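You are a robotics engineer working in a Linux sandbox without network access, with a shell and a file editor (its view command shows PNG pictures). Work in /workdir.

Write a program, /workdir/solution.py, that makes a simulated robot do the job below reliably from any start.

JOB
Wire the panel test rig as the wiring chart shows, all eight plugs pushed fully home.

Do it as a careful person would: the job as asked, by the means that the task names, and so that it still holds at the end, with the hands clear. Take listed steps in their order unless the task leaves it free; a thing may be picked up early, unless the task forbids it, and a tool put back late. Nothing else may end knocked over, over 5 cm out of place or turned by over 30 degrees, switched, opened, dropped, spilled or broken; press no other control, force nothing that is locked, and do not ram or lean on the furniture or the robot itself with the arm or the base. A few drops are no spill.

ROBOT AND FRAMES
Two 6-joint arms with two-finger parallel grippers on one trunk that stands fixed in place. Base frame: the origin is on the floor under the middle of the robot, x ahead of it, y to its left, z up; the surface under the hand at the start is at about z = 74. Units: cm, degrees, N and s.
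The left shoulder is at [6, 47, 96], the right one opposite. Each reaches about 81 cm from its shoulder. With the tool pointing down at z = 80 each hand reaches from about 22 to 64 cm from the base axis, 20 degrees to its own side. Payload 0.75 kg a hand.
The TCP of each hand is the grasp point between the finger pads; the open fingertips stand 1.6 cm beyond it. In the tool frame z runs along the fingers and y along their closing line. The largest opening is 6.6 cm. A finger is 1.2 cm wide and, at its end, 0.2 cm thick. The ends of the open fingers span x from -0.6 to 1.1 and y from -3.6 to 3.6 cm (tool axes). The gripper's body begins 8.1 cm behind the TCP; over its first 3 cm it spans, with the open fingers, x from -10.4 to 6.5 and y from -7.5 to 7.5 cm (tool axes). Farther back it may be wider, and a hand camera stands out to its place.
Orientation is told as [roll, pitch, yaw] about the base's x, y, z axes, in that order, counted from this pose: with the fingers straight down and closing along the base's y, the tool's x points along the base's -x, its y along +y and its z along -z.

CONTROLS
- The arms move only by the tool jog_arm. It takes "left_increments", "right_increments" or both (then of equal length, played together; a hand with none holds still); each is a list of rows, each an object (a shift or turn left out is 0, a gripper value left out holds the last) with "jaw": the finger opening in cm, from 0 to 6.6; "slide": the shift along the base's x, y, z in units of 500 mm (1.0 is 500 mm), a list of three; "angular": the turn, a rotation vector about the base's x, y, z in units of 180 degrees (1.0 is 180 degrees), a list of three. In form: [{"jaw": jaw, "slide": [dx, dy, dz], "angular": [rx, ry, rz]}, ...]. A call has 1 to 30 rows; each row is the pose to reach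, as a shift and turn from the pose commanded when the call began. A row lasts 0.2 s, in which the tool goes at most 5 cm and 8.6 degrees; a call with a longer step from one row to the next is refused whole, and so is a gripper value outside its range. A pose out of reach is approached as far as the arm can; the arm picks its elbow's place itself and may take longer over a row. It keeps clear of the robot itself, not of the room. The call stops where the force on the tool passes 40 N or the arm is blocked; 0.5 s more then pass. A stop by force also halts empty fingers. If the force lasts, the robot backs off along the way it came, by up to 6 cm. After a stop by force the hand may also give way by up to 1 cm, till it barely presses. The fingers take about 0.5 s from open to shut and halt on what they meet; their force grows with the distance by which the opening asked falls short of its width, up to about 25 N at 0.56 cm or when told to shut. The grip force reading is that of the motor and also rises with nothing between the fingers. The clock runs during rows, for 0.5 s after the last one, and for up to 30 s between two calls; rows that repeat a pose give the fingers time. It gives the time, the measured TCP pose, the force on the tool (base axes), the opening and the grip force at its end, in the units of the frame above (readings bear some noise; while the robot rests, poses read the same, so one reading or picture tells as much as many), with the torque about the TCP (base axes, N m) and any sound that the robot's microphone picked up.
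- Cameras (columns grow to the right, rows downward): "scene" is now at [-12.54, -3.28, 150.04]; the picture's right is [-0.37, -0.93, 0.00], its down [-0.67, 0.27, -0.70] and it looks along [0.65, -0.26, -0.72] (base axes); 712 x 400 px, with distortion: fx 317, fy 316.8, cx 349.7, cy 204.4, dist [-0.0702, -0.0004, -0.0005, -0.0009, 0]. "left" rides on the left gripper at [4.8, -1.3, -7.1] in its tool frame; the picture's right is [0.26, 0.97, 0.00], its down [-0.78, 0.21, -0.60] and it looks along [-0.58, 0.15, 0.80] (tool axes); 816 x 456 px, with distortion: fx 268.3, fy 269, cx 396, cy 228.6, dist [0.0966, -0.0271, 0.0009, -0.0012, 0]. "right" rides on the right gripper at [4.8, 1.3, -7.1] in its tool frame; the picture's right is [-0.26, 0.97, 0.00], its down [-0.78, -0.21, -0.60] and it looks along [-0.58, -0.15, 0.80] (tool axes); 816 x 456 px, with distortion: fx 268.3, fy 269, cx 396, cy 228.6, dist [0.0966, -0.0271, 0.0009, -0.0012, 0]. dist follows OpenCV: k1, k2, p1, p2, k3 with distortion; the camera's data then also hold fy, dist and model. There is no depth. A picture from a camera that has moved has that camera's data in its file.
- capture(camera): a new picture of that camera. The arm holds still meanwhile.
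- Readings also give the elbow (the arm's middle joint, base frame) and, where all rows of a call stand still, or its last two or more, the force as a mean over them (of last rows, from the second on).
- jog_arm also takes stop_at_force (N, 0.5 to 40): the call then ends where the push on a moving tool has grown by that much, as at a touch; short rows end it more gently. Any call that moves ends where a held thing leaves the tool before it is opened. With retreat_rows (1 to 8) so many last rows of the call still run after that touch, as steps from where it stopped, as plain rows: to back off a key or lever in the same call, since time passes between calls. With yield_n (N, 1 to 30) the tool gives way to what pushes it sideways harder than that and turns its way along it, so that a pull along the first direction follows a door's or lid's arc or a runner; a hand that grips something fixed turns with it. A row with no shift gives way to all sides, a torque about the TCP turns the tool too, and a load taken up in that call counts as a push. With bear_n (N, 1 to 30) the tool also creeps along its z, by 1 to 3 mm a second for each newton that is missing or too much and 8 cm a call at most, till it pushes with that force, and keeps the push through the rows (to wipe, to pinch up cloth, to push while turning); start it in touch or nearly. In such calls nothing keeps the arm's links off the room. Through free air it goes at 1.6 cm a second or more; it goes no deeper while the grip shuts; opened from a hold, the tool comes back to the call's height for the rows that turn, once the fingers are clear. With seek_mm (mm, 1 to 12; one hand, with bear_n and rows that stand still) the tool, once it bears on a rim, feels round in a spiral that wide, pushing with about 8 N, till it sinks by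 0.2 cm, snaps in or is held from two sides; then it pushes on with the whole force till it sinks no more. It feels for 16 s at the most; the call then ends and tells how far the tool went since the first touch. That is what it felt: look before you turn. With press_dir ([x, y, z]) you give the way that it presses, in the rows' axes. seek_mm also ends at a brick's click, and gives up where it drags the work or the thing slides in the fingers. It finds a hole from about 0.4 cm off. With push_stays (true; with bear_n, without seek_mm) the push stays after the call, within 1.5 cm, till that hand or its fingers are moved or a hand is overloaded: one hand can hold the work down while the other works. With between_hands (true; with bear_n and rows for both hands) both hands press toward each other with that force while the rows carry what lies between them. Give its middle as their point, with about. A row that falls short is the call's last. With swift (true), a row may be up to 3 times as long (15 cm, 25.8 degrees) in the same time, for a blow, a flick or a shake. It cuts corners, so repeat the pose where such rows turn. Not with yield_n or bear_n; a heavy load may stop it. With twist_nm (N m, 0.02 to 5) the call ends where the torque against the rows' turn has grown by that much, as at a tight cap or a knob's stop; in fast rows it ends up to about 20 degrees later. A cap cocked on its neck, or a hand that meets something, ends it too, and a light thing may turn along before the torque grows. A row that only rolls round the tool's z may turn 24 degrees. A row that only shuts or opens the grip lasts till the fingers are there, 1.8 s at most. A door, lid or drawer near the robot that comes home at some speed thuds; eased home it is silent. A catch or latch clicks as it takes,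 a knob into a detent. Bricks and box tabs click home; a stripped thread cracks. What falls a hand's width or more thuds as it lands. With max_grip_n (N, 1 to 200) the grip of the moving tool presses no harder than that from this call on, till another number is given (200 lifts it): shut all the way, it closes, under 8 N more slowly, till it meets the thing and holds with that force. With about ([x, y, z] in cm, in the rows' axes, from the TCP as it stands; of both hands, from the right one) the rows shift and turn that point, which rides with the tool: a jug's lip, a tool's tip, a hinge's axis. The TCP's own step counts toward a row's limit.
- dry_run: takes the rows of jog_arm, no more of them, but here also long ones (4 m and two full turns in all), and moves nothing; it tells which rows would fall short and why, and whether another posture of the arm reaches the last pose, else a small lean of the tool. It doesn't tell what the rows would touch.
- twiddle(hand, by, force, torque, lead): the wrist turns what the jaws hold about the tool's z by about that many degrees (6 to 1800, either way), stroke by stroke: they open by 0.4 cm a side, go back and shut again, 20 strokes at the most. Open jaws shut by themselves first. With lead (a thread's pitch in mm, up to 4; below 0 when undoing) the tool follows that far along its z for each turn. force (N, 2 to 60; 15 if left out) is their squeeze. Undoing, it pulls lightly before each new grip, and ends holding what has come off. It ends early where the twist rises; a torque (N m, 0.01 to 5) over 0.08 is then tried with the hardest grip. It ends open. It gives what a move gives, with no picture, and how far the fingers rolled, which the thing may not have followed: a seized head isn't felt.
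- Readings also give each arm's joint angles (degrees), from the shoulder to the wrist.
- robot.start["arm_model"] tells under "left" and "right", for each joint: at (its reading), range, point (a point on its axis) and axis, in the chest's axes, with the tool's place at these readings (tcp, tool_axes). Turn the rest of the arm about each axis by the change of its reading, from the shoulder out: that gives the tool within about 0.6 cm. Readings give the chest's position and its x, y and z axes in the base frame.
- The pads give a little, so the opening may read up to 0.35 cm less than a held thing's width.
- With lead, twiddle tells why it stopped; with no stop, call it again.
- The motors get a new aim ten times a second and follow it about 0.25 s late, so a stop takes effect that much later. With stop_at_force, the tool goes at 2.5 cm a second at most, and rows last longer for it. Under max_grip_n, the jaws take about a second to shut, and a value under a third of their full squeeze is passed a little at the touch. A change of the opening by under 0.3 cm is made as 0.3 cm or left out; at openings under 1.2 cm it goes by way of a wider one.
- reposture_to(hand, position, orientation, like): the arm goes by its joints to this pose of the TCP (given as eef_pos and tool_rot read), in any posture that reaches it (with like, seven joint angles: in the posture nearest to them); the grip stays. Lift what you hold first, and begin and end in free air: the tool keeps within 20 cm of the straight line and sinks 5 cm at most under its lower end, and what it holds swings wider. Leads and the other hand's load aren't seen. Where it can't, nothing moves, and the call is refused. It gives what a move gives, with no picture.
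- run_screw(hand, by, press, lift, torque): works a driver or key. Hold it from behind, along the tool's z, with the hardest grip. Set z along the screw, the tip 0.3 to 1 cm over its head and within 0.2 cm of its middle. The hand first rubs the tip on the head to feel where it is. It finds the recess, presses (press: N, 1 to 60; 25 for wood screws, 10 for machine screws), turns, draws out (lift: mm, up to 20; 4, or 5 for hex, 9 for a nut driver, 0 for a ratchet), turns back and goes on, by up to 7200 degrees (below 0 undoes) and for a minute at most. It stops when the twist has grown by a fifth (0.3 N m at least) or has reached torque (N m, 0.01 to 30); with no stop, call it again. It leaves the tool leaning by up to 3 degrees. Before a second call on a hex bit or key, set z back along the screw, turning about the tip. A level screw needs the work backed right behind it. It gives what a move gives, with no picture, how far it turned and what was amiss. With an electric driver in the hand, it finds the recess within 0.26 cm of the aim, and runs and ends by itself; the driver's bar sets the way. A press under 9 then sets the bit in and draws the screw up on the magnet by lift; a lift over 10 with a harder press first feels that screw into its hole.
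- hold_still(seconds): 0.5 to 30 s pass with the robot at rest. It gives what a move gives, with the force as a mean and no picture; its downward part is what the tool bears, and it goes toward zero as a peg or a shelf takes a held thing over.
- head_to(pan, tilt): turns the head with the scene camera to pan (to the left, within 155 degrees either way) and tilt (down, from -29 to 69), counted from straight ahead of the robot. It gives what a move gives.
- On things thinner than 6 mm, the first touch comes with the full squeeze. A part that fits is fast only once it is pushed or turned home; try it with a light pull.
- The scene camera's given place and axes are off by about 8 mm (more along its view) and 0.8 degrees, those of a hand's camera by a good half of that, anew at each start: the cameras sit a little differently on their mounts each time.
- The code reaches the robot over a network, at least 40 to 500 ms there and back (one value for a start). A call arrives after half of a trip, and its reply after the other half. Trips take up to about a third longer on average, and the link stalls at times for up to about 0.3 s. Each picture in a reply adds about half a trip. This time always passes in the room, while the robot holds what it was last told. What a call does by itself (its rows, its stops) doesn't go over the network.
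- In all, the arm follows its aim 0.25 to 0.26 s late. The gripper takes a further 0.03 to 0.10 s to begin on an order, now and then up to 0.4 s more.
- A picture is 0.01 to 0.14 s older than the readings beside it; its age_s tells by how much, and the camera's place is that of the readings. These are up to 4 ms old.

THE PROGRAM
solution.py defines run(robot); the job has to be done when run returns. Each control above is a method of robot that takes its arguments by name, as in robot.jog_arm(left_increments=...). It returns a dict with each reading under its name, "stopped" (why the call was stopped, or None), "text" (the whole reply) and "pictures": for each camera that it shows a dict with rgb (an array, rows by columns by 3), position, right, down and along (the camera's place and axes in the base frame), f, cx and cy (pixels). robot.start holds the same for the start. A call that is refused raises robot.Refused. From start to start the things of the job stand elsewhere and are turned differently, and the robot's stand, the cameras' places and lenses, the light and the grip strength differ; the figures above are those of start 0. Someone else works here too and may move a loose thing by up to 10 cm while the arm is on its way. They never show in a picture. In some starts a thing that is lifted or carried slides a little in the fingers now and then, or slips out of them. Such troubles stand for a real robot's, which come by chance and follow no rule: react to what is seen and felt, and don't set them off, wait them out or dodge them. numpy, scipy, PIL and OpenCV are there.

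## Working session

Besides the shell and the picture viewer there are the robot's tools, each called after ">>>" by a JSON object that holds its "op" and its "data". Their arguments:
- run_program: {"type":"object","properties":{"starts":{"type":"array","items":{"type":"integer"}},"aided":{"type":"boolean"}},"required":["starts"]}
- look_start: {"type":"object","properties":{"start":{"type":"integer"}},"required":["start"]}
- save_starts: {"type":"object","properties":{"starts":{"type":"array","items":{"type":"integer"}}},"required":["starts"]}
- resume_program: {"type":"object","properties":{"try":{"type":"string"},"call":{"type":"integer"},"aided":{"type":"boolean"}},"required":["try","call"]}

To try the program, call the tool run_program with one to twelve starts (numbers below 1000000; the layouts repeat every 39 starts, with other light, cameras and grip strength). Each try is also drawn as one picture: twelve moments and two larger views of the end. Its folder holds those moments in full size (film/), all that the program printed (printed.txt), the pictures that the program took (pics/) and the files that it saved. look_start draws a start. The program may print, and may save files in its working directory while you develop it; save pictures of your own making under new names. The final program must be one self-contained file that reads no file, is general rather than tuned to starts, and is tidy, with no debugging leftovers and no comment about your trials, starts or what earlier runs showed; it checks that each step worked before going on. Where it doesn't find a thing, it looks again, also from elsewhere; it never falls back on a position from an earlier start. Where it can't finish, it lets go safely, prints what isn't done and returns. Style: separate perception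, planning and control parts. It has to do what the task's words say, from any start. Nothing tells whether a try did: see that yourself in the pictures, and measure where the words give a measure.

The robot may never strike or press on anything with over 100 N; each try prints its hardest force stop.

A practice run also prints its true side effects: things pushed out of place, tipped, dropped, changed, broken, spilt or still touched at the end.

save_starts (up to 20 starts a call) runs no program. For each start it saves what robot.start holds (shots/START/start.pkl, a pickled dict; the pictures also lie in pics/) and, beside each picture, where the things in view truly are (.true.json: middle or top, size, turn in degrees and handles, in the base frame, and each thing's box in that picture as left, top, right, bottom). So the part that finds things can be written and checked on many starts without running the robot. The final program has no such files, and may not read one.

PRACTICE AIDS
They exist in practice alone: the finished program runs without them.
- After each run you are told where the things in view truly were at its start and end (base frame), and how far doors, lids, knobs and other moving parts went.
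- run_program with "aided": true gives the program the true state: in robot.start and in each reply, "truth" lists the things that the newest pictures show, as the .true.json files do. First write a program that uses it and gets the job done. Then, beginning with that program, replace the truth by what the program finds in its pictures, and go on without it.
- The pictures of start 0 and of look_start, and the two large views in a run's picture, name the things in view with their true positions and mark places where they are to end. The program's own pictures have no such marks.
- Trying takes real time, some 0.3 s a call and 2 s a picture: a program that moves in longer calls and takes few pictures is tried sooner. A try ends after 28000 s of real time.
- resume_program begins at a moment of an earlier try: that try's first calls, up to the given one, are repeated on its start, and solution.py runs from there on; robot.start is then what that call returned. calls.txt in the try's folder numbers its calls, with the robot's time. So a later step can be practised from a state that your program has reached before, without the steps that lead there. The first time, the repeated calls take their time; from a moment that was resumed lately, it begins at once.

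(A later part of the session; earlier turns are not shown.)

```bash
cd /workdir && cat dev/src/32_plugs.py dev/src/34_board.py
```

```text
# ---- Plugs ---------------------------------------------------------------------------

LYING_DOUBT = spread([1, 1, 10], [0.5, 0.5, 0.01])
HELD_DOUBT = spread([0.5, 4, 0.3], [0.15, 0.01, 0.15])
SEATED_DOUBT = spread([5, 1, 1], [0.4, 0.02, 0.02])


def between_fingers(pose):
    """A plug's pose in the tool frame once the fingers have centred it and squared it up."""
    lean = np.arctan2(-pose[2, 0], pose[0, 0])
    side = np.sign(pose[1, 1])
    return frame(turn([0, lean, 0]) @ np.diag([1, side, side]), pose[:3, 3] * [1, 0, 1])


def plug_outline(view, camera, colour):
    """Points on the silhouette of body and sleeve for a camera in the plug's frame, with pixels and normals."""
    hulls = []
    for cloud in PARTS[colour][:3 if KINDS[colour].pale else 2]:
        local = carried(inverse(camera), cloud)
        flat = (local[:, :2] / np.maximum(local[:, 2:], 0.5) * view.focal).astype(np.float32)
        order = cv2.convexHull(flat, returnPoints=False).ravel()
        hulls.append((cloud[order], flat[order]))
    points, directions = [], []
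    for corners, flat in hulls:
        both = np.c_[corners, flat][np.r_[:len(flat), 0]]
        way = np.r_[0, np.cumsum(np.linalg.norm(np.diff(both[:, 3:], axis=0), axis=1))]
        marks = np.linspace(0, way[-1], int(np.clip(way[-1] / 1.5, 12, 200)), endpoint=False)
        behind, here, ahead = (np.stack([np.interp((marks + lead) % way[-1], way, column) for column in both.T], 1)
                               for lead in (-0.7, 0, 0.7))
        keep = here[:, 0] > 0.08 - BODY_LENGTH - SLEEVE_LENGTH
        for other in (other for _, other in hulls if other is not flat):
            keep &= [cv2.pointPolygonTest(other, (float(u), float(v)), True) < -1.5 for u, v in here[:, 3:]]
        points.append(here[keep, :3])
        directions.append((ahead - behind)[keep, :3])
    points, directions = np.concatenate(points), np.concatenate(directions)
    pixels = view.project(camera, points)
    return points, pixels, normals_of(view.project(camera, points + 0.1 * directions) - pixels)


def fit_plug(view, camera, colour, guess, doubt, reaches=(6, 4, 3, 2, 2)):
    """Fits a plug's pose to its silhouette.

    Camera and guess share a frame; doubt is the covariance of the guess in the plug's own axes,
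    about the middle of its body.  Gives the pose and the share of the outline that agrees.
    """
    image, prior = view.channel(colour), np.linalg.inv(doubt)
    clear = cv2.erode(view.clear, disc(3), borderValue=0)

    def plug(step):
        return guess @ MIDDLE @ nudged(np.eye(4), step) @ inverse(MIDDLE)

    state = np.zeros(6)
    for reach in reaches:
        points, pixels, normals = plug_outline(view, inverse(plug(state)) @ camera, colour)
        shown = sampled(clear, pixels[None])[0] > 0.99 if len(points) else np.zeros(0, bool)
        if shown.sum() < 12:
            return guess, 0.0
        points, pixels, normals = points[shown], pixels[shown], normals[shown]
        misses, strengths = find_edges(image, pixels, normals, reach)
        slopes = normal_slopes(lambda step: view.project(camera, carried(plug(state + step), points)), normals)
        trust = np.clip(strengths / max(0.5 * np.median(strengths), 2.0), 0, 1) ** 2
        step = np.zeros(6)
        for width in np.geomspace(reach, max(reach / 3, 0.7), 4):
            weights = trust / (1 + ((misses - slopes @ step) / width) ** 2) ** 2 / (3 * width ** 2)
            step = np.linalg.solve(slopes.T @ (slopes * weights[:, None]) + prior,
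                                   slopes.T @ (weights * misses) - prior @ state)
        state += step
    return plug(state), np.mean((np.abs(misses - slopes @ step) < 1.2) & (strengths > 1.5))


# ---- The leads on the board ----------------------------------------------------------

Sighting = namedtuple("Sighting", "colour pose quality")


class BoardMap:
    """A picture redrawn from straight above, as the share of each cell that each lead's colour fills."""

    CELL, CORNER, SIZE = 0.1, np.array([-32.0, -46.0, 0.5]), (320, 920)
    POINTS = CORNER + CELL * np.stack([*np.indices(SIZE), np.zeros(SIZE)], -1)

    def __init__(self, view, plugs=()):
        self.view = view
        usable = cv2.erode(view.clear * ~view.covered(view.pose, solids_of(plugs)), disc(7), borderValue=0)
        pixels = view.project(view.pose, self.POINTS)
        self.framed, top = sampled(usable, pixels) > 0.99, sampled(blurred(view.rgb, 0.6), pixels)
        usual = np.median(top[self.framed], 0) if self.framed.any() else np.ones(3)
        self.shown = self.framed & (top.max(2) > 0.3 * usual.max())
        top[~self.shown] = usual
        ground = cv2.medianBlur(top.astype(np.uint8), 71).astype(np.float32)
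        red, green, blue = np.log((top + 10) / (ground + 10)).transpose(2, 0, 1)
        shares = {"red": red - green - 0.3 * np.maximum(green - blue, 0),
                  "yellow": green - blue - 0.2 * np.maximum(red - green, 0),
                  "blue": (blue - red) / 0.7,
                  "white": np.expm1(np.minimum(red, 1.5 * blue + 0.1))}
        self.shares = {colour: np.maximum(share, 0) * self.shown for colour, share in shares.items()}

    def stencil(self, colour, spot, yaw, half):
        """The cells that a plug with its middle at a spot fills, with the first piece of its cable."""
        pose = lying(colour, *spot[:2], yaw) @ inverse(MIDDLE)
        body, sleeve, tip = PARTS[colour]
        cable = np.array(list(itertools.product((-2.2, 0), (-0.1, 0.1), (-0.1, 0)))) - [BODY_LENGTH + SLEEVE_LENGTH, 0, 0]
        eye, canvas = self.view.pose[:3, 3], np.zeros((2 * half + 1,) * 2, np.float32)
        for cloud, value in ((tip, 0.5 * KINDS[colour].pale), (body[::5], 1), (sleeve[::4], 1), (cable, 2)):
            rays = carried(pose, cloud) - eye
            cells = (eye + rays * (spot[2] - eye[2]) / rays[:, 2:] - spot)[:, 1::-1] / self.CELL + half
            cv2.fillConvexPoly(canvas, cv2.convexHull(np.round(cells * 8).astype(np.int32)), value, shift=3)
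        return canvas

    def plug_near(self, colour, spot):
        """The plug that best explains the colour about a spot, if one does and it is in full view."""
        half, slack = 52, 12
        row, column = np.clip(np.round((spot - self.CORNER)[:2] / self.CELL), 0, np.array(self.SIZE) - 1).astype(int)
        spot, size = self.POINTS[row, column], 2 * (half + slack) + 1
        share, shown, framed = (np.pad(layer, half + slack)[row:row + size, column:column + size].astype(np.float32)
                                for layer in (self.shares[colour], self.shown, self.framed))
        level = max(blurred(share, 2.5)[half:-half, half:-half].max(), 0.3)
        evidence = (np.minimum(share / level, 1) - 0.35) * shown
        matches = []
        for yaw in range(0, 360, 12):
            stencil = self.stencil(colour, spot, yaw, half)
            scores = cv2.matchTemplate(evidence.astype(np.float32), stencil, cv2.TM_CCORR)
            down, right = np.unravel_index(scores.argmax(), scores.shape)
            in_view = framed[down:, right:][:len(stencil), :len(stencil)][stencil > 0].mean()
            matches.append((scores.max(), *(spot[:2] + (np.array([down, right]) - slack) * self.CELL), yaw, in_view))
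        score, x, y, yaw, in_view = max(matches)
        pose, quality = fit_plug(self.view, self.view.pose, colour, lying(colour, x, y, yaw) @ inverse(MIDDLE),
                                 LYING_DOUBT, (5, 3, 2, 2))
        if score > 0 and quality > 0.5 and in_view > 0.85:
            return Sighting(colour, pose, quality)

    def plugs(self, colour):
        """The plugs of one colour that lie in view."""
        kernel = disc(12).astype(np.float32)
        fullness = cv2.filter2D(self.shares[colour], -1, kernel / kernel.sum())
        found = []
        for _ in range(5):
            if fullness.max() < 0.5:
                break
            spot = self.POINTS[np.unravel_index(fullness.argmax(), fullness.shape)]
            fullness[np.linalg.norm(self.POINTS - spot, axis=2) < 1.2] = 0
            plug = self.plug_near(colour, spot)
            if plug:
                found.append(plug)
                local = np.abs(carried(inverse(plug.pose @ MIDDLE), self.POINTS))
                fullness[(local[..., 0] < 2.8) & (local[..., 1] < KINDS[colour].width / 2 + 0.7)] = 0
        return found


class Survey:
    """What several pictures of the board show together: the loose plugs, and the cells that each lead covers."""

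    def __init__(self):
        self.sightings = []
        self.covers = {colour: np.zeros(BoardMap.SIZE, bool) for colour in KINDS}
        self.shown = np.zeros(BoardMap.SIZE, bool)

    def add(self, board):
        self.shown |= board.shown
        for colour in KINDS:
            self.covers[colour] |= board.shares[colour] > 0.35
            self.sightings += board.plugs(colour)

    def loose(self, colour, count=2):
        """The poses of the so many most certain plugs of a colour, from left to right."""
        poses = []
        for plug in sorted(self.sightings, key=lambda plug: -plug.quality):
            if plug.colour == colour and all(apart(plug.pose @ MIDDLE, pose @ MIDDLE) > 1.2 for pose in poses):
                poses.append(plug.pose)
        return sorted(poses[:count], key=lambda pose: -pose[1, 3])
```

```bash
cd /workdir && cat dev/src/40_arm.py dev/src/45_plan.py
```

```text
# ---- The arms, and how they differ from their readings -------------------------------

class Arm:
    """The kinematics of one arm, in the base frame."""

    def __init__(self, start, side):
        model = start["arm_model"][side]
        chest = frame(np.array(start["chest axes"], float).T, start["chest position"])
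        self.used = [i for i, axis in enumerate(model["axis"]) if np.any(axis)]
        axes = np.array(model["axis"])[self.used] @ chest[:3, :3].T
        self.axes = axes / np.linalg.norm(axes, axis=1, keepdims=True)
        self.points = carried(chest, np.array(model["point"])[self.used])
        self.zero = np.radians(model["at"])[self.used]
        self.limits = np.radians(model["range"])[self.used]
        self.tool = chest @ nudged(frame(Rotation.from_matrix(np.array(model["tool_axes"]).T).as_matrix(),
                                         model["tcp"]), np.zeros(6))

    def chain(self, joints):
        """The tool's pose and the joints' axes and points at these joint angles."""
        pose, axes, points = np.eye(4), [], []
        for axis, point, angle in zip(self.axes, self.points, joints - self.zero):
            axes.append(pose[:3, :3] @ axis)
            points.append(carried(pose, point))
            pose = pose @ hinge(axis, point, angle)
        return pose @ self.tool, np.array(axes), np.array(points)

    def solve(self, tool, joints=None):
        """Joint angles for a tool pose, and the degrees left to the nearest limit (negative: out of reach)."""
        joints = self.zero.copy() if joints is None else joints.copy()
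        scale = np.r_[[20.0] * 3, [1.0] * 3]
        for _ in range(40):
            pose, axes, points = self.chain(joints)
            miss = offset(tool, pose) * scale
            if np.abs(miss).max() < 0.01:
                return joints, np.degrees(min((joints - self.limits[:, 0]).min(), (self.limits[:, 1] - joints).min()))
            slopes = np.c_[axes, np.cross(axes, pose[:3, 3] - points)].T * scale[:, None]
            step = np.linalg.solve(slopes.T @ slopes + 0.5 * np.eye(len(joints)), slopes.T @ miss)
            joints += step / max(1.0, np.abs(step).max() / 0.3)
        return joints, -90.0


class Calibration:
    """A Kalman filter for where the rig stands and for each arm's joint offsets, sag and camera seat."""

    RIG = slice(0, 6)
    ARM = {"left": slice(6, 24), "right": slice(24, 42)}
    ARM_DOUBT = np.r_[np.radians([1.5, 1.5, 1.5, 3, 3, 3]), np.radians([0.1, 1, 1.5, 1.5, 1.5, 0.1]),
                      np.radians([0.3] * 3), [0.15] * 3]
    DRIFT = np.r_[np.radians([0.03, 0.03, 0.03, 0.1, 0.1, 0.1]), np.zeros(12)]
    VIEW_DOUBT = spread(0.08, 0.03)

    def __init__(self, arms, rig):
        self.arms, self.origin = arms, rig
        self.mounts = {side: nominal_mount(side) for side in SIDES}
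        self.state = np.zeros(42)
        self.covariance = np.diag(np.r_[0.003, 0.003, 0, 0, 0, 0.5, self.ARM_DOUBT, self.ARM_DOUBT] ** 2)

    def doubt_rig(self, distance):
        """Allows for the rig having slid by about so many cm."""
        self.covariance[self.RIG, self.RIG] += spread([0, 0, min(1.5 * distance, 5)], [distance, distance, 0])

    @property
    def rig(self):
        return nudged(self.origin, self.state[self.RIG])

    def camera(self, side, tool, joints, state=None):
        """The camera in the rig's frame when the arm reads this tool pose and these joint angles."""
        state = self.state if state is None else state
        offsets, sag, seat = state[self.ARM[side]].reshape(3, 6)
        _, axes, points = self.arms[side].chain(joints)
        levers = np.cross(axes, carried(tool, [0, 0, -9]) - points)[:, 2] / 50
        pose = inverse(nudged(self.origin, state[self.RIG]))
        for axis, point, angle in zip(axes, points, offsets + sag * levers):
            pose = pose @ hinge(axis, point, angle)
        return pose @ tool @ nudged(self.mounts[side], seat)

    def fingers(self, side, tool, joints):
        """The true tool frame in the rig's frame for these readings."""
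        return self.camera(side, tool, joints) @ inverse(self.mounts[side])

    def reading_for(self, side, fingers, joints=None):
        """The tool pose to read when the fingers are truly there, and the degrees left to a joint limit."""
        tool = self.rig @ fingers
        for _ in range(3):
            joints, margin = self.arms[side].solve(tool, joints)
            tool = tool @ inverse(self.fingers(side, tool, joints)) @ fingers
            if margin == -90:
                joints = None
        return tool, margin

    def expect(self, side, tool, joints, state=None):
        """The camera's expected pose, its slopes by the state, and its covariance."""
        state = self.state if state is None else state
        camera = self.camera(side, tool, joints, state)
        slopes = np.zeros((6, len(state)))
        for i in np.r_[self.RIG, self.ARM[side]]:
            slopes[:, i] = offset(self.camera(side, tool, joints, state + 1e-5 * np.eye(len(state))[i]), camera) / 1e-5
        return camera, slopes, slopes @ self.covariance @ slopes.T + self.VIEW_DOUBT

    def age(self, side, distance):
        """Allows for the play that an arm picks up as it moves."""
        part = self.ARM[side]
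        self.covariance[part, part] += np.diag(self.DRIFT ** 2) * min(distance / 5, 2.0)

    def learn(self, side, tool, joints, camera, covariance):
        """Takes in a camera pose that was fitted to a picture with the expectation as its prior."""
        state = self.state
        for _ in range(3):
            expected, slopes, doubt = self.expect(side, tool, joints, state)
            if state is self.state:
                first_doubt = doubt
            gain = self.covariance @ slopes.T @ np.linalg.inv(doubt)
            state = self.state + gain @ (offset(camera, expected) + slopes @ (state - self.state))
        information = np.linalg.inv(covariance) - np.linalg.inv(first_doubt)
        covariance = np.linalg.inv(information + np.linalg.inv(doubt))
        self.state, self.covariance = state, self.covariance - gain @ (doubt - covariance) @ gain.T


# ======================================================================================
# Planning
# ======================================================================================

# One plug taken by one hand to a goal: into the socket at that end of its lead, or (end None) onto the board.
Move = namedtuple("Move", "colour side lean plug goal end")

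# One hand with one lean of its tool: what it costs to take and to leave the left and the right plug.
Way = namedtuple("Way", "side lean fixed take leave goals")


def swung(yaw):
    """Turns a plug about the middle of its body."""
    return MIDDLE @ posed(yaw=yaw) @ inverse(MIDDLE)


def grip_pose(lean):
    """The tool in a plug's frame: from above, leaning back by so many degrees, the fingertips below the axis."""
    tool = posed(pitch=-lean) @ FINGERS_DOWN
    return shifted(tool, np.array([-1.7, 0, -0.3]) - carried(tool, FINGERTIP))


def work_order(survey):
    """The stages of the job: a colour and the ends to plug in.

    Plugs that lie before their sockets go first.  After them comes, each time, the lead
    that is laid over the least of what still has to travel.
    """
    ways = {(colour, end): (plug[1, 3], abs(plug[1, 3] - CHART[colour][end][1]))
            for colour in CHART for end, plug in enumerate(survey.loose(colour))}
    stages = [(colour, (end,)) for (colour, end), (_, way) in ways.items() if way < 8]
    ways = {key: entry for key, entry in ways.items() if entry[1] >= 8}
    left = list(CHART)

    def buried(colour):
        (_, high), (_, low) = CHART[colour]
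        return sum(way for (other, _), (y, way) in ways.items() if other != colour and other in left and low < y < high)

    while left:
        left.remove(colour := min(left, key=buried))
        stages.append((colour, (0, 1)))
    return stages


class Planner:
    """Finds the cheapest chain of moves that takes a lead to its sockets, and gives the first of them.

    A lead that has far to go is walked there, one plug at a time, by whichever hand can reach it.
    """

    LEANS = {20: 0.0, 30: 0.2, 0: 0.3}      # of the tool, with their costs
    ROLLS = {0: 0.0, 15: 0.1, 30: 0.3}      # of a round plug in its socket
    EASY_REACH, FULL_REACH = 54.0, 58.6     # from the shoulder to the wrist
    EASY_SPAN, FULL_SPAN = 21.0, 27.0       # between the two plugs of a lead
    SITES = np.array(list(itertools.product(np.arange(-6.4, -17, -2.5), np.arange(-36, 36.1))))  # for a plug's middle
    YAWS = np.arange(-75, 76, 15)

    def __init__(self, calibration):
        self.calibration = calibration
        self.failures = Counter()
        self.visits = {(colour, end): np.zeros(len(self.SITES)) for colour in CHART for end in (0, 1)}

    def avoid(self, move):
        """Makes a way of holding a plug that has failed less attractive."""
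        self.failures[move.colour, move.side, move.lean] += 1

    def effort(self, side, tools):
        """The cost of each true tool pose for one arm; infinite if out of reach or in the way of something."""
        def placed(poses, points):
            return np.einsum("nij,pj->npi", poses[:, :3, :3], points) + poses[:, None, :3, 3]

        hand, at_base = placed(tools, HAND), self.calibration.rig @ tools
        blocked = ((hand[..., 0] > -0.6) & (hand[..., 2] < BOX_HEIGHT + 0.6)).any(1)
        blocked |= (placed(at_base, HAND_BACK)[..., 0] < PLATE_FRONT + 2.5).any(1)
        wrists = at_base[:, :3, 3] - WRIST * at_base[:, :3, 2]
        reach = np.linalg.norm(wrists - self.calibration.arms[side].points[1], axis=1)
        strain = np.maximum(reach - self.EASY_REACH, 0) / (self.FULL_REACH - self.EASY_REACH)
        return np.where((strain < 1) & ~blocked, 0.6 * strain ** 2, np.inf)

    def clutter(self, colour, survey):
        """The cost of each site on the board, from what else lies there."""
        others = np.any([cover for other, cover in survey.covers.items() if other != colour], 0)
        layer = (others + 0.03 * ~survey.shown).astype(np.float32)
        area = cv2.boxFilter(layer, -1, (int(10 * KINDS[colour].width) + 34, 56), normalize=False) * BoardMap.CELL ** 2
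        costs = 0.5 * area[tuple(np.round((self.SITES - BoardMap.CORNER[:2]) / BoardMap.CELL).astype(int).T)]
        for plug in survey.sightings:
            if plug.colour != colour:
                room = [5.5, (KINDS[colour].width + KINDS[plug.colour].width) / 2 + 1.6]
                costs[(np.abs(self.SITES - (plug.pose @ MIDDLE)[:2, 3]) < room).all(1)] = np.inf
        return costs + 0.03 * np.abs(self.SITES[:, 0] + 8)

    def pairing(self, colour, places):
        """For each pair of places of the left and the right plug: its cost, and how the cable turns the two.

        They never change sides, since that would twist the cable and tip them over.
        """
        middles = (places @ MIDDLE)[:, :3, 3]
        chords = middles[:, None] - middles[None]
        span, room = np.linalg.norm(chords, axis=2), chords[..., 1] - KINDS[colour].width
        strain = np.maximum(span - self.EASY_SPAN, 0) / (self.FULL_SPAN - self.EASY_SPAN)
        costs = np.where((strain < 1) & (room > 2.2), 0.8 * strain ** 2 + 0.1 * np.maximum(4 - room, 0), np.inf)
        slant, opening = 0.5 * np.degrees(np.arctan2(-chords[..., 0], chords[..., 1])), 1.8 * (span - 9)
        return costs, np.clip([slant + opening, slant - opening], -60, 60)

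    def way(self, colour, side, lean, places, yaws, clutter):
        """What it costs to take each plug from each pair of places, and to leave it at each place, with one hold."""
        grip, indices = grip_pose(lean), np.indices(yaws.shape[1:])
        efforts = np.array([self.effort(side, places @ swung(yaw) @ grip) for yaw in self.YAWS])
        likely = 0.5 * efforts[1:-1] + 0.25 * (np.minimum(efforts[:-2], 3) + np.minimum(efforts[2:], 3))
        likely[:, :2] = np.inf
        fixed = 1 + self.LEANS[lean] + 0.15 * self.failures[colour, side, lean] ** 2
        take = fixed + likely[np.round((yaws - self.YAWS[1]) / 15).astype(int), indices]
        goals, leave = places.copy(), np.full((2, len(places)), np.inf)
        for end in (0, 1):
            leave[end, 4:] = efforts[len(self.YAWS) // 2, 4:] + clutter + 0.15 * self.visits[colour, end] ** 2
            for roll, extra in self.ROLLS.items():
                goal = places[end] @ posed(roll=-roll * SIDES[side])
                effort = self.effort(side, (goal @ grip)[None])[0] + extra
                if effort < leave[end, end] and (KINDS[colour].round or not roll):
                    goals[end], leave[end, end] = goal, effort
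        return Way(side, lean, fixed, take, leave, goals)

    def feasible(self, move):
        """Whether the arm's joints allow the poses of a move."""
        grip = grip_pose(move.lean)
        return self.effort(move.side, (move.goal @ grip)[None])[0] < np.inf and all(
            self.calibration.reading_for(move.side, shifted(pose @ grip, [0, 0, lift]))[1] > 2
            for pose in (move.plug, move.goal) for lift in (0, 8))

    def next_move(self, colour, plugs, ends, survey):
        """Plugs are the poses of the left and right plug, None if it is home; ends are those to plug in."""
        sockets = [seated(y) for _, y in CHART[colour]]
        places = np.array(sockets + [lying(colour, *((sockets[0] if plug is None else plug) @ MIDDLE)[:2, 3])
                                     for plug in plugs] + [lying(colour, x, y) for x, y in self.SITES])
        places[2:] = places[2:] @ inverse(MIDDLE)
        (pairing, yaws), clutter = self.pairing(colour, places), self.clutter(colour, survey)
        ways = [self.way(colour, side, lean, places, yaws, clutter) for side in SIDES for lean in self.LEANS]

        done = np.ones(pairing.shape, bool)
        for end in ends:
            done &= np.expand_dims(np.arange(len(places)) == end, 1 - end)
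        remaining = np.where(done, 0.0, np.inf)
        for _ in range(9):
            after = remaining + pairing
            for way in ways:
                remaining = np.minimum(remaining, way.take[0] + (way.leave[0][:, None] + after).min(0)[None])
                remaining = np.minimum(remaining, way.take[1] + (way.leave[1][None] + after).min(1)[:, None])

        now = [end if plug is None else 2 + end for end, plug in enumerate(plugs)]
        after, options = remaining + pairing, []
        for way, end in itertools.product(ways, (end for end in (0, 1) if plugs[end] is not None)):
            pairs = np.s_[now[0], :] if end else np.s_[:, now[1]]
            costs = way.fixed + self.effort(way.side, (plugs[end] @ grip_pose(way.lean))[None]) + way.leave[end]
            costs += after[pairs]
            costs[4:][np.linalg.norm(self.SITES - (plugs[end] @ MIDDLE)[:2, 3], axis=1) < 2.5] = np.inf
            options += [(costs[goal], way, end, goal, yaws[end][pairs][goal])
                        for goal in costs.argsort()[:3] if costs[goal] < np.inf]
        for _, way, end, goal, yaw in sorted(options, key=lambda option: option[0]):
            for share in (0,) if goal == end else (0.8, 0.4, 0):
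                move = Move(colour, way.side, way.lean, plugs[end], way.goals[goal] @ swung(share * yaw),
                            end if goal == end else None)
                if self.feasible(move):
                    if move.end is None:
                        self.visits[colour, end] += np.linalg.norm(self.SITES - self.SITES[goal - 4], axis=1) < 2.6
                    return move
```

```bash
cd /workdir && cat dev/src/50_hand.py
```

```text
# ======================================================================================
# Control
# ======================================================================================

class Setback(Exception):
    """A step has not gone as planned; the job goes on from a new look at the board."""


class RigMoved(Setback):
    """The box fronts are not where they were."""


class Hand:
    """Moves one hand in the rig's frame and takes its pictures."""

    PLAY = np.radians([0.9, 2.4, 1.5, 0.8, 0.8, 0.8])  # enough of a turn to free each joint from its friction
    STIFFNESS = np.array([80, 90, 150, 60, 130, 20])   # of the joints, in N m per radian
    PUSH_STEP, HARDEST_PUSH = 2.5, 31.0                # N

    def __init__(self, robot, side, readings, calibration, fronts):
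        self.robot, self.side, self.readings = robot, side, readings
        self.calibration, self.fronts = calibration, fronts
        self.arm = calibration.arms[side]
        self.last_look = self.tool

    def read(self, name):
        return np.array(self.readings[f"{self.side}_{name}"], float)

    @property
    def tool(self):
        return posed(self.read("eef_pos"), *self.read("tool_rot")) @ FINGERS_DOWN

    @property
    def joints(self):
        return np.radians(self.read("joint angles"))[self.arm.used]

    @property
    def gap(self):
        return float(self.read("finger_gap"))

    @property
    def mount(self):
        return self.calibration.mounts[self.side]

    @property
    def fingers(self):
        return self.calibration.fingers(self.side, self.tool, self.joints)

    def jog(self, steps, jaw=None, **options):
        """Plays pose steps (base axes, each counted from the start of the call)."""
        rows = [{"angular": (step[:3] / np.pi).tolist(), "slide": (step[3:] / 50).tolist()} for step in steps]
        if jaw is not None:
            rows[0]["jaw"] = jaw
        try:
            reply = self.robot.jog_arm(**{f"{self.side}_increments": rows}, **options)
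        except self.robot.Refused as refusal:
            raise Setback(f"a move was refused: {refusal}") from refusal
        self.readings.update(reply)
        return reply

    def follow(self, tools, jaw=None, pace=3.0):
        """Goes through tool poses (as they are to read) at so many cm a row, easing in and out."""
        corners = np.array([np.zeros(6)] + [offset(tool, self.tool) for tool in tools])
        legs = np.diff(corners, axis=0)
        lengths = np.maximum(np.linalg.norm(legs[:, 3:], axis=1) / pace, np.linalg.norm(legs[:, :3], axis=1) / 0.11)
        way = np.r_[0, np.cumsum(lengths + 1e-6)]
        shares = np.linspace(0, 1, int(np.ceil(way[-1] * 1.25 + 2)))[1:]
        shares = np.r_[shares - 0.25 * np.sin(2 * np.pi * shares) / (2 * np.pi), 1]
        steps = np.stack([np.interp(shares * way[-1], way, column) for column in corners.T], 1)
        done = np.eye(4)
        for begin in range(0, len(steps), 30):
            part = [nudged(np.eye(4), step) for step in steps[begin:begin + 30]]
            stopped = self.jog([offset(pose, done) for pose in part], jaw)["stopped"]
            if stopped:
                raise Setback(stopped)
            done = part[-1]

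    def reading_for(self, fingers):
        tool, margin = self.calibration.reading_for(self.side, fingers, self.joints)
        if margin < 0:
            raise Setback(f"a pose is out of the {self.side} hand's reach")
        return tool

    def move(self, *targets, **options):
        """Takes the fingers through true poses in the rig's frame."""
        self.follow([self.reading_for(target) for target in targets], **options)

    def run_up(self, target):
        """Backs off and comes to a pose along x, so that friction holds each joint the same way every time."""
        tool = self.reading_for(target)
        joints, _ = self.arm.solve(tool, self.joints)
        back, _ = self.arm.solve(shifted(tool, -2.0 * self.calibration.rig[:3, 0]), joints)
        sweep = np.sign(joints - back) * np.maximum(np.abs(joints - back), self.PLAY)
        self.follow([self.arm.chain(joints - sweep)[0], tool], pace=1.0)

    def grip(self, jaw):
        self.jog([np.zeros(6)] * 2, jaw)

    def spring(self, force):
        """The step of the command with which the soft joints push toward the boxes with this force."""
        _, axes, points = self.arm.chain(self.joints)
        slopes = np.c_[axes, np.cross(axes, self.tool[:3, 3] - points)].T
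        return slopes @ (slopes[3:].T @ self.calibration.rig[:3, 0] * force / 100 / self.STIFFNESS)

    def press(self, home, tip):
        """Pushes a plug straight in, ever harder, and eases off again; tells whether it went home.

        Home is where the fingers then are; tip is how far short of that they stay if the plug misses its socket.
        """
        aim, along = self.reading_for(home), self.calibration.rig[:3, 0]
        load, gained, snapped = 0.0, 0.0, False
        miss = offset(aim, self.tool)
        while not snapped and load < self.HARDEST_PUSH:
            short, push = miss[3:] @ along, -self.read("force") @ along
            at_mouth = short > tip - 0.25
            if short < -0.3 or push > self.HARDEST_PUSH or (at_mouth and load > 12):
                break
            steering = np.r_[0.5 * miss[:3], gained * along + 1.5 * at_mouth * (miss[3:] - short * along)]
            step = self.spring(self.PUSH_STEP) + steering
            reply = self.jog([step / 2, step, step])
            snapped, load, miss = "snap" in str(reply.get("heard")), load + self.PUSH_STEP, offset(aim, self.tool)
            gained = np.clip(short - miss[3:] @ along, 0, 0.3)
            if reply["stopped"]:
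                load = 0.0
                break
        self.jog([-self.spring(load) * share for share in (0.35, 0.7, 1, 1)])
        self.calibration.doubt_rig(0.1 + max(-miss[3:] @ along, 0))
        return snapped or miss[3:] @ along < 0.1

    def draw_back(self, distance):
        """Goes straight away from the boxes; each joint first takes up its play."""
        here = self.arm.chain(self.joints)[0]
        way = self.arm.solve(shifted(here, -distance * self.calibration.rig[:3, 0]), self.joints)[0] - self.joints
        begin = self.joints + 0.7 * self.PLAY * np.sign(way)
        self.jog([offset(self.arm.chain(begin + share * way)[0], here) for share in np.linspace(0, 1, 6)])

    def picture(self):
        """A picture, posed by the arm's readings."""
        view = View(self.robot.capture(camera=self.side)["pictures"][self.side], self.gap)
        view.mask_fingers(self.mount)
        view.pose = self.fingers @ self.mount
        return view

    def look(self, plugs):
        """A picture whose pose is refined by the box fronts; plugs are those that may hide them."""
        view = self.picture()
        for slide in (0, 1.0):
            self.calibration.doubt_rig(slide)
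            likeness, ink = self.locate(view, self.tool, self.joints, plugs)
            if likeness > 0.7 or ink < 2:
                return view
        raise RigMoved("the rig is not where it was")

    def locate(self, view, tool, joints, plugs):
        """Matches a view with the box fronts and learns from it; gives the likeness and the ink seen."""
        self.calibration.age(self.side, apart(tool, self.last_look))
        self.last_look = tool
        expected, _, doubt = self.calibration.expect(self.side, tool, joints)
        dark = self.fronts.darkness(view, view.covered(expected, solids_of(plugs)))
        guesses = self.fronts.search(view, dark, expected, doubt)
        camera, covariance, likeness, ink = max((self.fronts.align(view, dark, guess, expected, doubt)
                                                 for guess in guesses), key=lambda fit: fit[2])
        view.located = likeness > 0.88 and ink > (0.3 if len(guesses) == 1 else 3)
        view.pose = camera if view.located else expected
        if view.located:
            self.calibration.learn(self.side, tool, joints, camera, covariance)
        return likeness, ink
```

```bash
cd /workdir && cat dev/src/55_job.py; cat dev/dbg.py; cat dev/brief.sh
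```

```text
class Job:
    """Looks, plans one move, carries it out and checks it, till every socket holds its plug."""

    HOVER, CARRY = 8.5, 7.0   # heights above the board: of the fingers for a look, of a plug on its way
    HOME = 0.2                # the widest gap between a plug and its box that counts as home
    MOST_MOVES, MOST_SETBACKS = 18, 8  # for one lead

    def __init__(self, robot):
        readings, fronts = dict(robot.start), Fronts()
        self.calibration = Calibration({side: Arm(robot.start, side) for side in SIDES}, posed((50, -12, 75)))
        self.hands = {side: Hand(robot, side, readings, self.calibration, fronts) for side in SIDES}
        self.planner = Planner(self.calibration)
        self.rig_known = False
        self.plugged = {}   # by colour and end: the move that filled the socket, with the plug as it sits there
        self.checked = set()  # those sockets whose plugs were seen home after the last move
        self.moves, self.setbacks = Counter(), Counter()

    @property
    def in_sockets(self):
        return [(move.colour, move.plug) for move in self.plugged.values()]

    def open_ends(self, colour):
        return [end for end in (0, 1) if (colour, end) not in self.plugged]

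    def is_home(self, colour, end):
        return (colour, end) in self.plugged and -self.plugged[colour, end].plug[0, 3] < self.HOME

    # ---- Looking ---------------------------------------------------------------------

    def find_rig(self):
        """Locates the rig, and measures each camera's seat and each arm's errors against it."""
        self.calibration.doubt_rig(10)
        self.hands["left"].follow([posed((36, 24, 98), pitch=-20) @ FINGERS_DOWN], jaw=WIDE_OPEN)
        for side, places in (("right", (-10, -24)), ("left", (10, 20))):
            hand, views = self.hands[side], []
            for y in places:
                hand.follow([posed((35, y, 93), pitch=-20) @ FINGERS_DOWN], jaw=WIDE_OPEN)
                views.append((hand.picture(), hand.tool, hand.joints))
            self.calibration.mounts[side], _ = fit_mount([view for view, _, _ in views], side)
            for view, tool, joints in views:
                view.mask_fingers(hand.mount)
                hand.locate(view, tool, joints, self.in_sockets)
            if not any(view.located for view, _, _ in views):
                raise RigMoved(f"the {side} camera does not find the rig")
            self.park(hand)
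        self.rig_known = True

    def park(self, hand, x=-20.0, aside=20.0):
        """Takes a hand up to its own side, from where it overlooks the board."""
        y = SIDES[hand.side] * aside - self.calibration.rig[1, 3]
        target = posed((x, y, 31), pitch=-7, yaw=-8 * SIDES[hand.side]) @ FINGERS_DOWN
        if apart(target, hand.fingers) > 2:
            hand.move(target, jaw=WIDE_OPEN)

    def survey(self, colours):
        """Looks over the board till the loose plugs of these colours are all found."""
        survey = Survey()
        for x, aside in ((-20, 20), (-14, 12), (-27, 16), (-18, 32)):
            for hand in self.hands.values():
                self.park(hand, x, aside)
                survey.add(BoardMap(hand.look(self.in_sockets), self.in_sockets))
                self.park(hand)
            if all(len(survey.loose(colour)) >= len(self.open_ends(colour)) for colour in colours):
                break
        return survey

    def look_at_held(self, hand, colour, held):
        """Looks at the socket and at how the plug now sits between the fingers."""
        view = hand.look(self.in_sockets + [(colour, hand.fingers @ held)])
        pose, quality = fit_plug(view, hand.mount, colour, held, HELD_DOUBT)
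        return pose if quality > 0.4 else held

    def inspect(self, move):
        """Looks at a plug in its socket and notes how it sits, or that it has come out."""
        hand, socket = self.hands[move.side], (move.colour, move.end)
        self.checked.add(socket)
        for away in ((-2.5, 0, 7), (-5, 0, 9)):
            hand.move(shifted(move.goal @ grip_pose(move.lean), away))
            view = hand.look(self.in_sockets)
            pose, quality = fit_plug(view, view.pose, move.colour, move.goal, SEATED_DOUBT)
            if quality > 0.45:
                self.plugged[socket] = move._replace(plug=pose)
                return
        self.park(hand)
        if len(self.survey([]).loose(move.colour)) > len(self.open_ends(move.colour)):
            del self.plugged[socket]

    # ---- One move --------------------------------------------------------------------

    def take(self, hand, move):
        """Picks a plug off the board; gives its pose in the frame of the fingers."""
        hand.move(move.plug @ shifted(grip_pose(move.lean), [-3, 0, self.HOVER]), jaw=WIDE_OPEN)
        board = BoardMap(hand.look(self.in_sockets), self.in_sockets)
        plug = board.plug_near(move.colour, (move.plug @ MIDDLE)[:3, 3])
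        if not plug:
            raise Setback(f"the {move.colour} plug is not where it was")
        return self.grasp(hand, move._replace(plug=lying(move.colour, *plug.pose[:2, 3], heading(plug.pose))))

    def grasp(self, hand, move):
        for height, pace in ((2.0, 2.0), (0.6, 1.0), (0.0, 0.6)):
            hand.move(shifted(move.plug @ grip_pose(move.lean), [0, 0, height]),
                      jaw=KINDS[move.colour].width + 2.0, pace=pace)
        hand.grip(0)
        self.check_grip(hand, move.colour)
        return between_fingers(inverse(hand.fingers) @ move.plug)

    @staticmethod
    def check_grip(hand, colour):
        if not -0.3 < hand.gap - KINDS[colour].width < 0.1:
            raise Setback(f"the fingers do not hold the {colour} plug")

    def carry(self, hand, colour, held, goal):
        """Lifts the plug over the other leads and brings it down to a goal."""
        start = hand.fingers @ held
        way = [shifted(pose, [0, 0, self.CARRY - pose[2, 3]]) for pose in (start, goal)]
        hand.move(*(pose @ inverse(held) for pose in (shifted(start, [0, 0, 3]), *way, goal)), pace=2.5)
        self.check_grip(hand, colour)

    def lay_down(self, hand, colour, held, goal):
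        self.carry(hand, colour, held, shifted(goal, [0, 0, 1.5]))
        hand.move(shifted(goal, [0, 0, 0.1]) @ inverse(held), pace=0.7)
        self.let_go(hand, KINDS[colour].width + 2.0)

    @staticmethod
    def let_go(hand, jaw):
        hand.grip(jaw)
        hand.move(shifted(hand.fingers, [-0.7, 0, 3]), shifted(hand.fingers, [-2.5, 0, 7]), pace=2.0)

    def plug_in(self, hand, move, held):
        """Lines a held plug up with its socket and pushes it home, if need be more than once."""
        tip = KINDS[move.colour].tip[0]

        def short_by(distance):
            return shifted(move.goal, [-distance, 0, 0]) @ inverse(held)

        for _ in range(4):
            hand.run_up(short_by(tip + 1.2))
            held = self.look_at_held(hand, move.colour, held)
            hand.run_up(short_by(tip + 0.7))
            for distance in (0.35, 0.1, -0.2):
                hand.move(short_by(tip + distance), pace=0.2)
            if hand.press(short_by(0), tip):
                return self.leave_plugged(hand, move)
            hand.draw_back(2.0)
            self.check_grip(hand, move.colour)
        raise Setback(f"the {move.colour} plug does not go into {CHART[move.colour][move.end][0]}")

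    def leave_plugged(self, hand, move):
        self.plugged[move.colour, move.end] = move._replace(plug=move.goal)
        self.let_go(hand, KINDS[move.colour].width + 1.5)
        self.inspect(move)

    def carry_out(self, move):
        """Takes a loose plug to its goal; after a setback it is put back where it lay."""
        hand = self.hands[move.side]
        held = self.take(hand, move)
        try:
            if move.end is None:
                self.lay_down(hand, move.colour, held, move.goal)
            else:
                self.carry(hand, move.colour, held, shifted(move.goal, [-KINDS[move.colour].tip[0] - 3, 0, 0]))
                self.plug_in(hand, move, held)
        except Setback:
            if abs(hand.gap - KINDS[move.colour].width) < 0.3:
                hand.draw_back(2.0)
                self.lay_down(hand, move.colour, held, move.plug)
            raise

    def push_again(self, move):
        """Takes hold of a plug that stands out of its socket and pushes it home."""
        hand = self.hands[move.side]
        hand.move(shifted(move.plug @ grip_pose(move.lean), [-2.5, 0, 7]), jaw=WIDE_OPEN)
        held = self.grasp(hand, move)
        hand.press(move.goal @ inverse(held), KINDS[move.colour].tip[0] + 1)
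        self.leave_plugged(hand, move)

    # ---- The whole -------------------------------------------------------------------

    def next_move(self, colour, ends):
        survey, open_ends = self.survey([colour]), self.open_ends(colour)
        plugs = dict(zip(open_ends, survey.loose(colour, len(open_ends))))
        if len(plugs) < len(open_ends):
            raise Setback(f"a {colour} plug is not to be seen")
        move = self.planner.next_move(colour, [plugs.get(0), plugs.get(1)], ends, survey)
        if move is None:
            raise Setback(f"the {colour} lead cannot be reached")
        return move

    def advance(self, colour, ends):
        """Makes one move toward having these ends of a lead home."""
        self.moves[colour] += 1
        self.checked.clear()
        half_in = [end for end in ends if (colour, end) in self.plugged and not self.is_home(colour, end)]
        move = self.plugged[colour, half_in[0]] if half_in else self.next_move(colour, ends)
        try:
            (self.push_again if half_in else self.carry_out)(move)
        except Setback:
            self.planner.avoid(move)
            raise
        self.park(self.hands[move.side])

    def withdraw(self):
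        """Opens the fingers and takes both hands clear of the rig."""
        for hand in self.hands.values():
            try:
                hand.grip(max(hand.gap, min(hand.gap + 1.5, WIDE_OPEN)))
                rise = max(self.HOVER + 6 - hand.fingers[2, 3], 0)
                hand.follow([shifted(hand.tool, [-0.3 * rise, 0, rise])], pace=2.0)
                self.park(hand)
            except Setback as reason:
                print(f"While clearing the {hand.side} hand: {reason}.")

    def wire(self):
        stages = None
        while sum(self.setbacks.values()) < 3 * self.MOST_SETBACKS:
            colour = None
            try:
                if not self.rig_known:
                    self.find_rig()
                stages = stages or work_order(self.survey(CHART))
                due = [(colour, ends) for colour, ends in stages if not all(self.is_home(colour, end) for end in ends)
                       and self.moves[colour] < self.MOST_MOVES and self.setbacks[colour] < self.MOST_SETBACKS]
                unchecked = [move for socket, move in self.plugged.items() if socket not in self.checked]
                if due:
                    colour, ends = due[0]
                    self.advance(colour, ends)
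                elif unchecked:
                    self.inspect(move := unchecked[0])
                    self.park(self.hands[move.side])
                else:
                    break
            except Setback as reason:
                print(f"Setback: {reason}.")
                self.setbacks[colour] += 1
                self.rig_known &= not isinstance(reason, RigMoved)
                self.withdraw()


def run(robot):
    job = Job(robot)
    job.wire()
    missing = [f"{colour} plug in {name}" for colour, ends in CHART.items() for end, (name, _) in enumerate(ends)
               if not job.is_home(colour, end)]
    print("Not done: " + ", ".join(missing) + "." if missing else "All eight plugs are home.")


# ---- development instrumentation
import pickle, time, traceback
np.set_printoptions(suppress=True,precision=2,linewidth=200)
class Rec:
    def __init__(s,robot):
        s._r=robot; s.start=robot.start; s.Refused=robot.Refused; s.log=[('start',{},s.strip(robot.start))]; s.truth=robot.start.get('truth'); s.n=0; s.pics=0; s.views=[]; s.rig=None; s.note(robot.start)
    def note(s,o):
        if o.get('truth'):
            s.truth=o['truth']
            for t in s.truth:
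                if 'rig' in t['name']: s.rig=posed((*t['centre'][:2],75),yaw=t['yaw']+90)@posed((8.95,0,0))
    def strip(s,o): return {k:(v if k!='pictures' else {c:{a:b for a,b in p.items() if a!='rgb'} for c,p in v.items()}) for k,v in o.items()}
    def __getattr__(s,name):
        def f(**kw):
            o=getattr(s._r,name)(**kw); s.log.append((name,kw,s.strip(o))); s.n+=1; s.note(o); s.pics+=name=='capture'
            ex=[l[:200] for l in o.get('text','').split('\n') if l and not l.startswith(('left_','right_','time','chest','head','stops so far')) and 'joints allow' not in l] if name!='capture' else []
            if ex and ex!=['heard: snap']: print(f'   #{s.n}',ex)
            return o
        return f
def deg(d): return np.r_[np.degrees(d[:3]),d[3:]]
def pp(P): return '(%.2f %.2f %.2f | %.1f %.1f %.1f)'%(*P[:3,3],*Rotation.from_matrix(P[:3,:3]).as_euler('xyz',degrees=True))
def truths(k):
    if R.rig is None: return ''
    return 'TRUE '+' '.join('(%.2f %.2f %.2f|%d %d)'%(*carried(inverse(R.rig),t['centre']),t['yaw']+90-heading(R.rig),t['tilt']) for t in R.truth if t['name']==k+' plug')
def wrap(cls,name,after=None,before=None):
    f=getattr(cls,name)
    def g(*a,**k):
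        if before: before(*a,**k)
        o=f(*a,**k)
        if after: after(o,*a,**k)
        return o
    setattr(cls,name,g)
def _b(h,v,tool,joints,plugs): v.exp=h.calibration.camera(h.side,tool,joints)
def _a(o,h,v,tool,joints,plugs): print(f'   #{R.n} pic{R.pics} {h.side[0]} like {o[0]:.3f} ink {o[1]:.1f}',deg(offset(v.pose,v.exp)),'' if v.located else 'NOT LOCATED')
wrap(Hand,'locate',_a,_b)
wrap(Hand,'picture',lambda v,h: R.views.append((R.pics,R.n,h.side,v.__dict__,h.mount)))
wrap(Job,'find_rig',lambda o,j: print('rig',pp(j.calibration.rig),'true',R.rig is not None and pp(R.rig)))
wrap(Job,'survey',lambda S,j,c: print(f"#{R.n} t={j.hands['left'].readings['time']:.0f} pic{R.pics} survey",' '.join(f"{p.colour[0]}({p.pose[0,3]:.1f},{p.pose[1,3]:.1f},{heading(p.pose):.0f},q{p.quality:.1f})" for p in S.sightings)))
wrap(Planner,'next_move',lambda m,*a: print('MOVE',m and f"{m.colour} {m.side} lean {m.lean} {pp(m.plug)} -> {pp(m.goal)} end {m.end}"))
wrap(BoardMap,'plug_near',lambda p,b,k,spot: b.view.pose[2,3]<25 and print('   hover',p and f'{pp(p.pose)} q{p.quality:.2f}',truths(k)))
wrap(Job,'grasp',lambda held,j,h,m: STATE.update(held=held) or print(f'   #{R.n} took gap {h.gap} held',deg(offset(grip_pose(m.lean)@held,np.eye(4)))))
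wrap(Job,'look_at_held',lambda o,j,h,k,held: (STATE.update(held=o),print('   held change',deg(offset(inverse(held)@o,np.eye(4))),'plug',pp(h.fingers@o),truths(k))))
def _pb(h,*a): STATE['press']=h; STATE['trace']=[]; print('   before press',pp(h.fingers@STATE['held']),'F %.0f'%-h.read('force')[0])
def _pa(o,h,*a): STATE['press']=None; print(f'   #{R.n} press',o,' '.join(STATE['trace']),pp(h.fingers@STATE['held']),h.gap)
wrap(Hand,'press',_pa,_pb)
wrap(Hand,'jog',lambda o,h,*a,**k: STATE.get('press') is h and STATE['trace'].append('%.2f/%.0f%s'%((h.fingers@STATE['held'])[0,3],-h.read('force')[0],'*' if 'snap' in str(o.get('heard')) else '')))
wrap(Hand,'move',lambda o,h,*a,**k: k.get('pace')==0.2 and print('   creep (%.2f %.2f %.2f)'%tuple((h.fingers@STATE['held'])[:3,3]),end=''))
_fp=fit_plug
def fit_plug(view,camera,k,guess,doubt,*a):
    o=_fp(view,camera,k,guess,doubt,*a)
    if doubt is SEATED_DOUBT: print('   inspect',k,pp(o[0]),'q%.2f'%o[1],truths(k))
    if doubt is HELD_DOUBT: print('   heldfit q%.2f'%o[1])
    return o
STATE={}
_run=run
def run(robot):
    global R
    R=Rec(robot); t=time.process_time()
    try: _run(R)
    except Exception: traceback.print_exc()
    finally:
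        print('calls',R.n,'pics',R.pics,'cpu',round(time.process_time()-t),'time',max(l[2].get('time') or 0 for l in R.log))
        pickle.dump(R.log,open('log.pkl','wb')); pickle.dump([(i,n,s,d['pose'],d['gap'],m) for i,n,s,d,m in R.views],open('views.pkl','wb'))
#!/bin/bash
# brief.sh RUN : the short story of each try
for d in /workdir/runs/$1*; do echo "== $(basename $d)"; python3 - $d <<'P'
import sys,re
o=[];m=''
for l in open(sys.argv[1]+'/printed.txt'):
    l=l.rstrip()
    if l.startswith('MOVE'):
        g=re.match(r'MOVE (\w)\w* (\w)\w* lean (\d+) \((\S+) (\S+) \S+ \| \S+ \S+ (\S+)\) -> \((\S+) (\S+) \S+ \| (\S+) .* end (\w+)',l)
        o.append(' '+(f"{g[1]}{g[2].upper()}{'' if g[3]=='20' else '/'+g[3]}({float(g[4]):.0f},{float(g[5]):.0f},{float(g[6]):.0f})"+(f">({float(g[7]):.0f},{float(g[8]):.0f})" if g[10]=='None' else '!') if g else 'NOMOVE'))
    elif ' press ' in l and '#' in l:
        t=re.findall(r'(-?\d+\.\d+)/(-?\d+)(\*?)',l); o.append(f"[{'ok' if 'True' in l else 'MISS'} {len(t)-1}st {max(int(a[1]) for a in t)}N {t[-1][0]}{'*' if '*' in l else ''}]")
    elif 'inspect' in l:
        g=re.search(r'\((\S+) .* q(\S+)',l)
        if float(g[1])<-.12 or float(g[2])<.7: o.append(f'<insp {g[1]} q{g[2]}>')
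    elif 'hover' in l:
        g=re.search(r' q(\S+)',l)
        if not g or float(g[1])<.85: o.append(f'<hover {g and g[1]}>')
    elif 'heldfit' in l:
        if float(l.split('q')[1])<.6: o.append('<'+l.strip()+'>')
    elif 'held change' in l:
        v=[float(a) for a in re.search(r'\[(.*?)\]',l)[1].split()]
        if abs(v[1])>4 or max(map(abs,v[3:]))>.25: o.append(f'<held {v[1]:.0f}deg {v[3]:.2f} {v[5]:.2f}>')
    elif 'NOT LOCATED' in l:
        g=re.search(r'(pic\d+) \w like (\S+) ink (\S+)',l)
        if float(g[3])>.3: o.append(f'<{g[1]} like {g[2]} ink {g[3]}>')
    elif ' like ' in l or 'took gap' in l or 'survey' in l or 'before press' in l or l.startswith('rig'): pass
    else: o.append('\n  '+l[:220]+'\n')
print(''.join(o).replace('\n\n','\n'))
P
done
```

```bash
cd /workdir && cat dev/t19.py dev/t17.py dev/rv.py; ls runs; ls runs/015*; cat runs/015*/printed.txt | grep -n "heldfit" | head -50
```

```text
import sys,re; sys.path.insert(0,'dev')
from rv import *
def held_views(pat):
    for rn in sorted(glob.glob(f'runs/{pat}*')):
        for l in open(rn+'/printed.txt'):
            if l.startswith('MOVE'): k,lean=l.split()[1],int(l.split()[4])
            g=re.search(r'pic(\d+) \w like',l)
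            if g: pic=int(g[1])
            if 'held change' in l: yield rn,pic,k,lean
def rel(a,b): d=offset(inverse(b@MIDDLE)@a@MIDDLE,np.eye(4)); tip=carried(inverse(b)@a,[1,0,0])-[1,0,0]; return np.array([np.degrees(d[1]),tip[0],tip[2]])
if __name__=='__main__':
  rng=np.random.default_rng(1); ims=[]
  for rn,pic,k,lean in list(held_views('014'))+list(held_views('015_start11'))+list(held_views('015_start0')):
    v=view(rn,pic); nom=inverse(grip_pose(lean)); a,qa=fit_plug(v,v.mount,k,nom,HELD_DOUBT,(10,6,4,3,2,2))
    W=spread([0.5, 12, 0.3], [0.5, 0.01, 0.4]); b,qb=fit_plug(v,v.mount,k,a,W); o=''
    for t in range(5):
        g=a@MIDDLE@posed((rng.uniform(-.6,.6),0,rng.uniform(-.4,.4)),pitch=rng.uniform(-15,15))@inverse(MIDDLE); c,qc=fit_plug(v,v.mount,k,g,W,(24,16,10,6,4,3,2,2)); o+=' %.2f/q%.2f'%(np.abs(rel(c,b)[1:]).max(),qc)
    print(rn[5:],pic,k,'q%.2f'%qa,rel(a,nom),'wide q%.2f'%qb,rel(b,a),o)
    if rn.endswith('11') or k=='white': ims.append(draw(v,v.mount,k,a)[::-1,::-1][130:330,290:540])
  while len(ims)%4: ims.append(0*ims[0])
  Image.fromarray(np.vstack([np.hstack(ims[i:i+4]) for i in range(0,len(ims),4)])).resize((1500,300*len(ims)//4),Image.LANCZOS).save('view/a.png')
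import sys; sys.path.insert(0,'dev')
from rv import *
F=Fronts()
for rn,idx,pl in (('runs/015_start11',(1,2,6,8,9,10,18,21,30),[('red',9),('white',-7.2)]),('runs/015_start11',(40,41,43,51,66),[('red',9),('white',-7.2),('blue',-1.8),('blue',-18)]),('runs/015_start11',(70,71,77,110,114,117),[('red',9),('red',27.5),('yellow',17.5),('white',-7.2),('blue',-1.8),('blue',-18)]),('runs/013_start37',(5,6,9,10,12,13,19,26,27,30),[('red',9),('white',-7.2)])):
  o=[]
  for i in idx:
    v=view(rn,i); dark=F.darkness(v,v.covered(v.pose,solids_of([(k,seated(y)) for k,y in pl] if i>12 else [])))
    c,cov,l,ink=F.align(v,dark,v.pose,v.pose,spread(.5,.3)); o.append('%d:%.3f/%.2f/%.2f'%(i,l,np.sqrt(cov[3,3]),apart(c,v.pose)))
  print(*o)
for i in (41,44,47):
    v=view('runs/015_start11',i); print(BoardMap(v).plug_near('red',np.array([-7.8,13.6,.6]))[2])
import sys,glob,pickle,time,json; sys.path.insert(0,'dev')
from lib import *
from blob import load
from PIL import Image
np.set_printoptions(suppress=True,precision=2,linewidth=220)
def files(run): return [f for f in sorted(glob.glob(f'{run}/pics/*.png'),key=lambda f:int(f.split('/')[-1].split('_')[0])) if '/000_' not in f]
def view(run,i):
    V=pickle.load(open(f'{run}/views.pkl','rb')); _,n,s,pose,gap,mount=V[i-1]; f=files(run)[i-1]
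    v=View(load(f),gap); v.pose=pose; v.mask_fingers(mount); v.mount=mount; v.file=f; return v
def topim(M):
    col={'red':(255,0,0),'yellow':(255,255,0),'blue':(0,80,255),'white':(255,255,255)}
    im=sum(np.minimum(M.shares[k],1)[...,None]*col[k] for k in KINDS)+(~M.shown)[...,None]*np.array([40,0,40]); return np.clip(im,0,255).astype(np.uint8)[::-1,::-1]
def draw(v,camera,k,pose,im=None):
    im=v.rgb.astype(np.uint8).copy() if im is None else im
    _,px,_=plug_outline(v,inverse(pose)@camera,k)
    for u,w in np.round(px).astype(int):
        if 0<=u<816 and 0<=w<456: im[w,u]=(0,255,0)
    return im
if __name__=='__main__':
    run=glob.glob(f'runs/{sys.argv[1]}*')[0]; F=files(run)
    from mont import mont
    idx=[int(a) for a in sys.argv[4:]]
    mont([F[i-1] for i in idx],'view/a.png',int(sys.argv[2]),True,float(sys.argv[3]))
002_start1
004_start0
005_start0
006_start0
007_start37
008_start0
009_start37
010_start11
010_start3
010_start37
011_start2
012_start37
013_start37
014_start37
015_start0
015_start11
015_start21
016_start11
runs/015_start0:
calls.txt
film
film.png
log.pkl
pics
printed.txt
solution.py
views.pkl

runs/015_start11:
calls.txt
film
film.png
log.pkl
pics
printed.txt
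solution.py
views.pkl

runs/015_start21:
calls.txt
film
film.png
log.pkl
pics
printed.txt
solution.py
views.pkl
17:   heldfit q1.00
31:   heldfit q0.83
98:   heldfit q1.00
112:   heldfit q0.97
266:   heldfit q1.00
280:   heldfit q1.00
294:   heldfit q0.54
299:   heldfit q0.72
335:   heldfit q1.00
349:   heldfit q0.75
391:   heldfit q0.98
405:   heldfit q0.97
433:   heldfit q1.00
482:   heldfit q1.00
582:   heldfit q0.60
618:   heldfit q1.00
632:   heldfit q0.78
674:   heldfit q1.00
688:   heldfit q0.91
702:   heldfit q1.00
744:   heldfit q1.00
758:   heldfit q1.00
772:   heldfit q0.72
```

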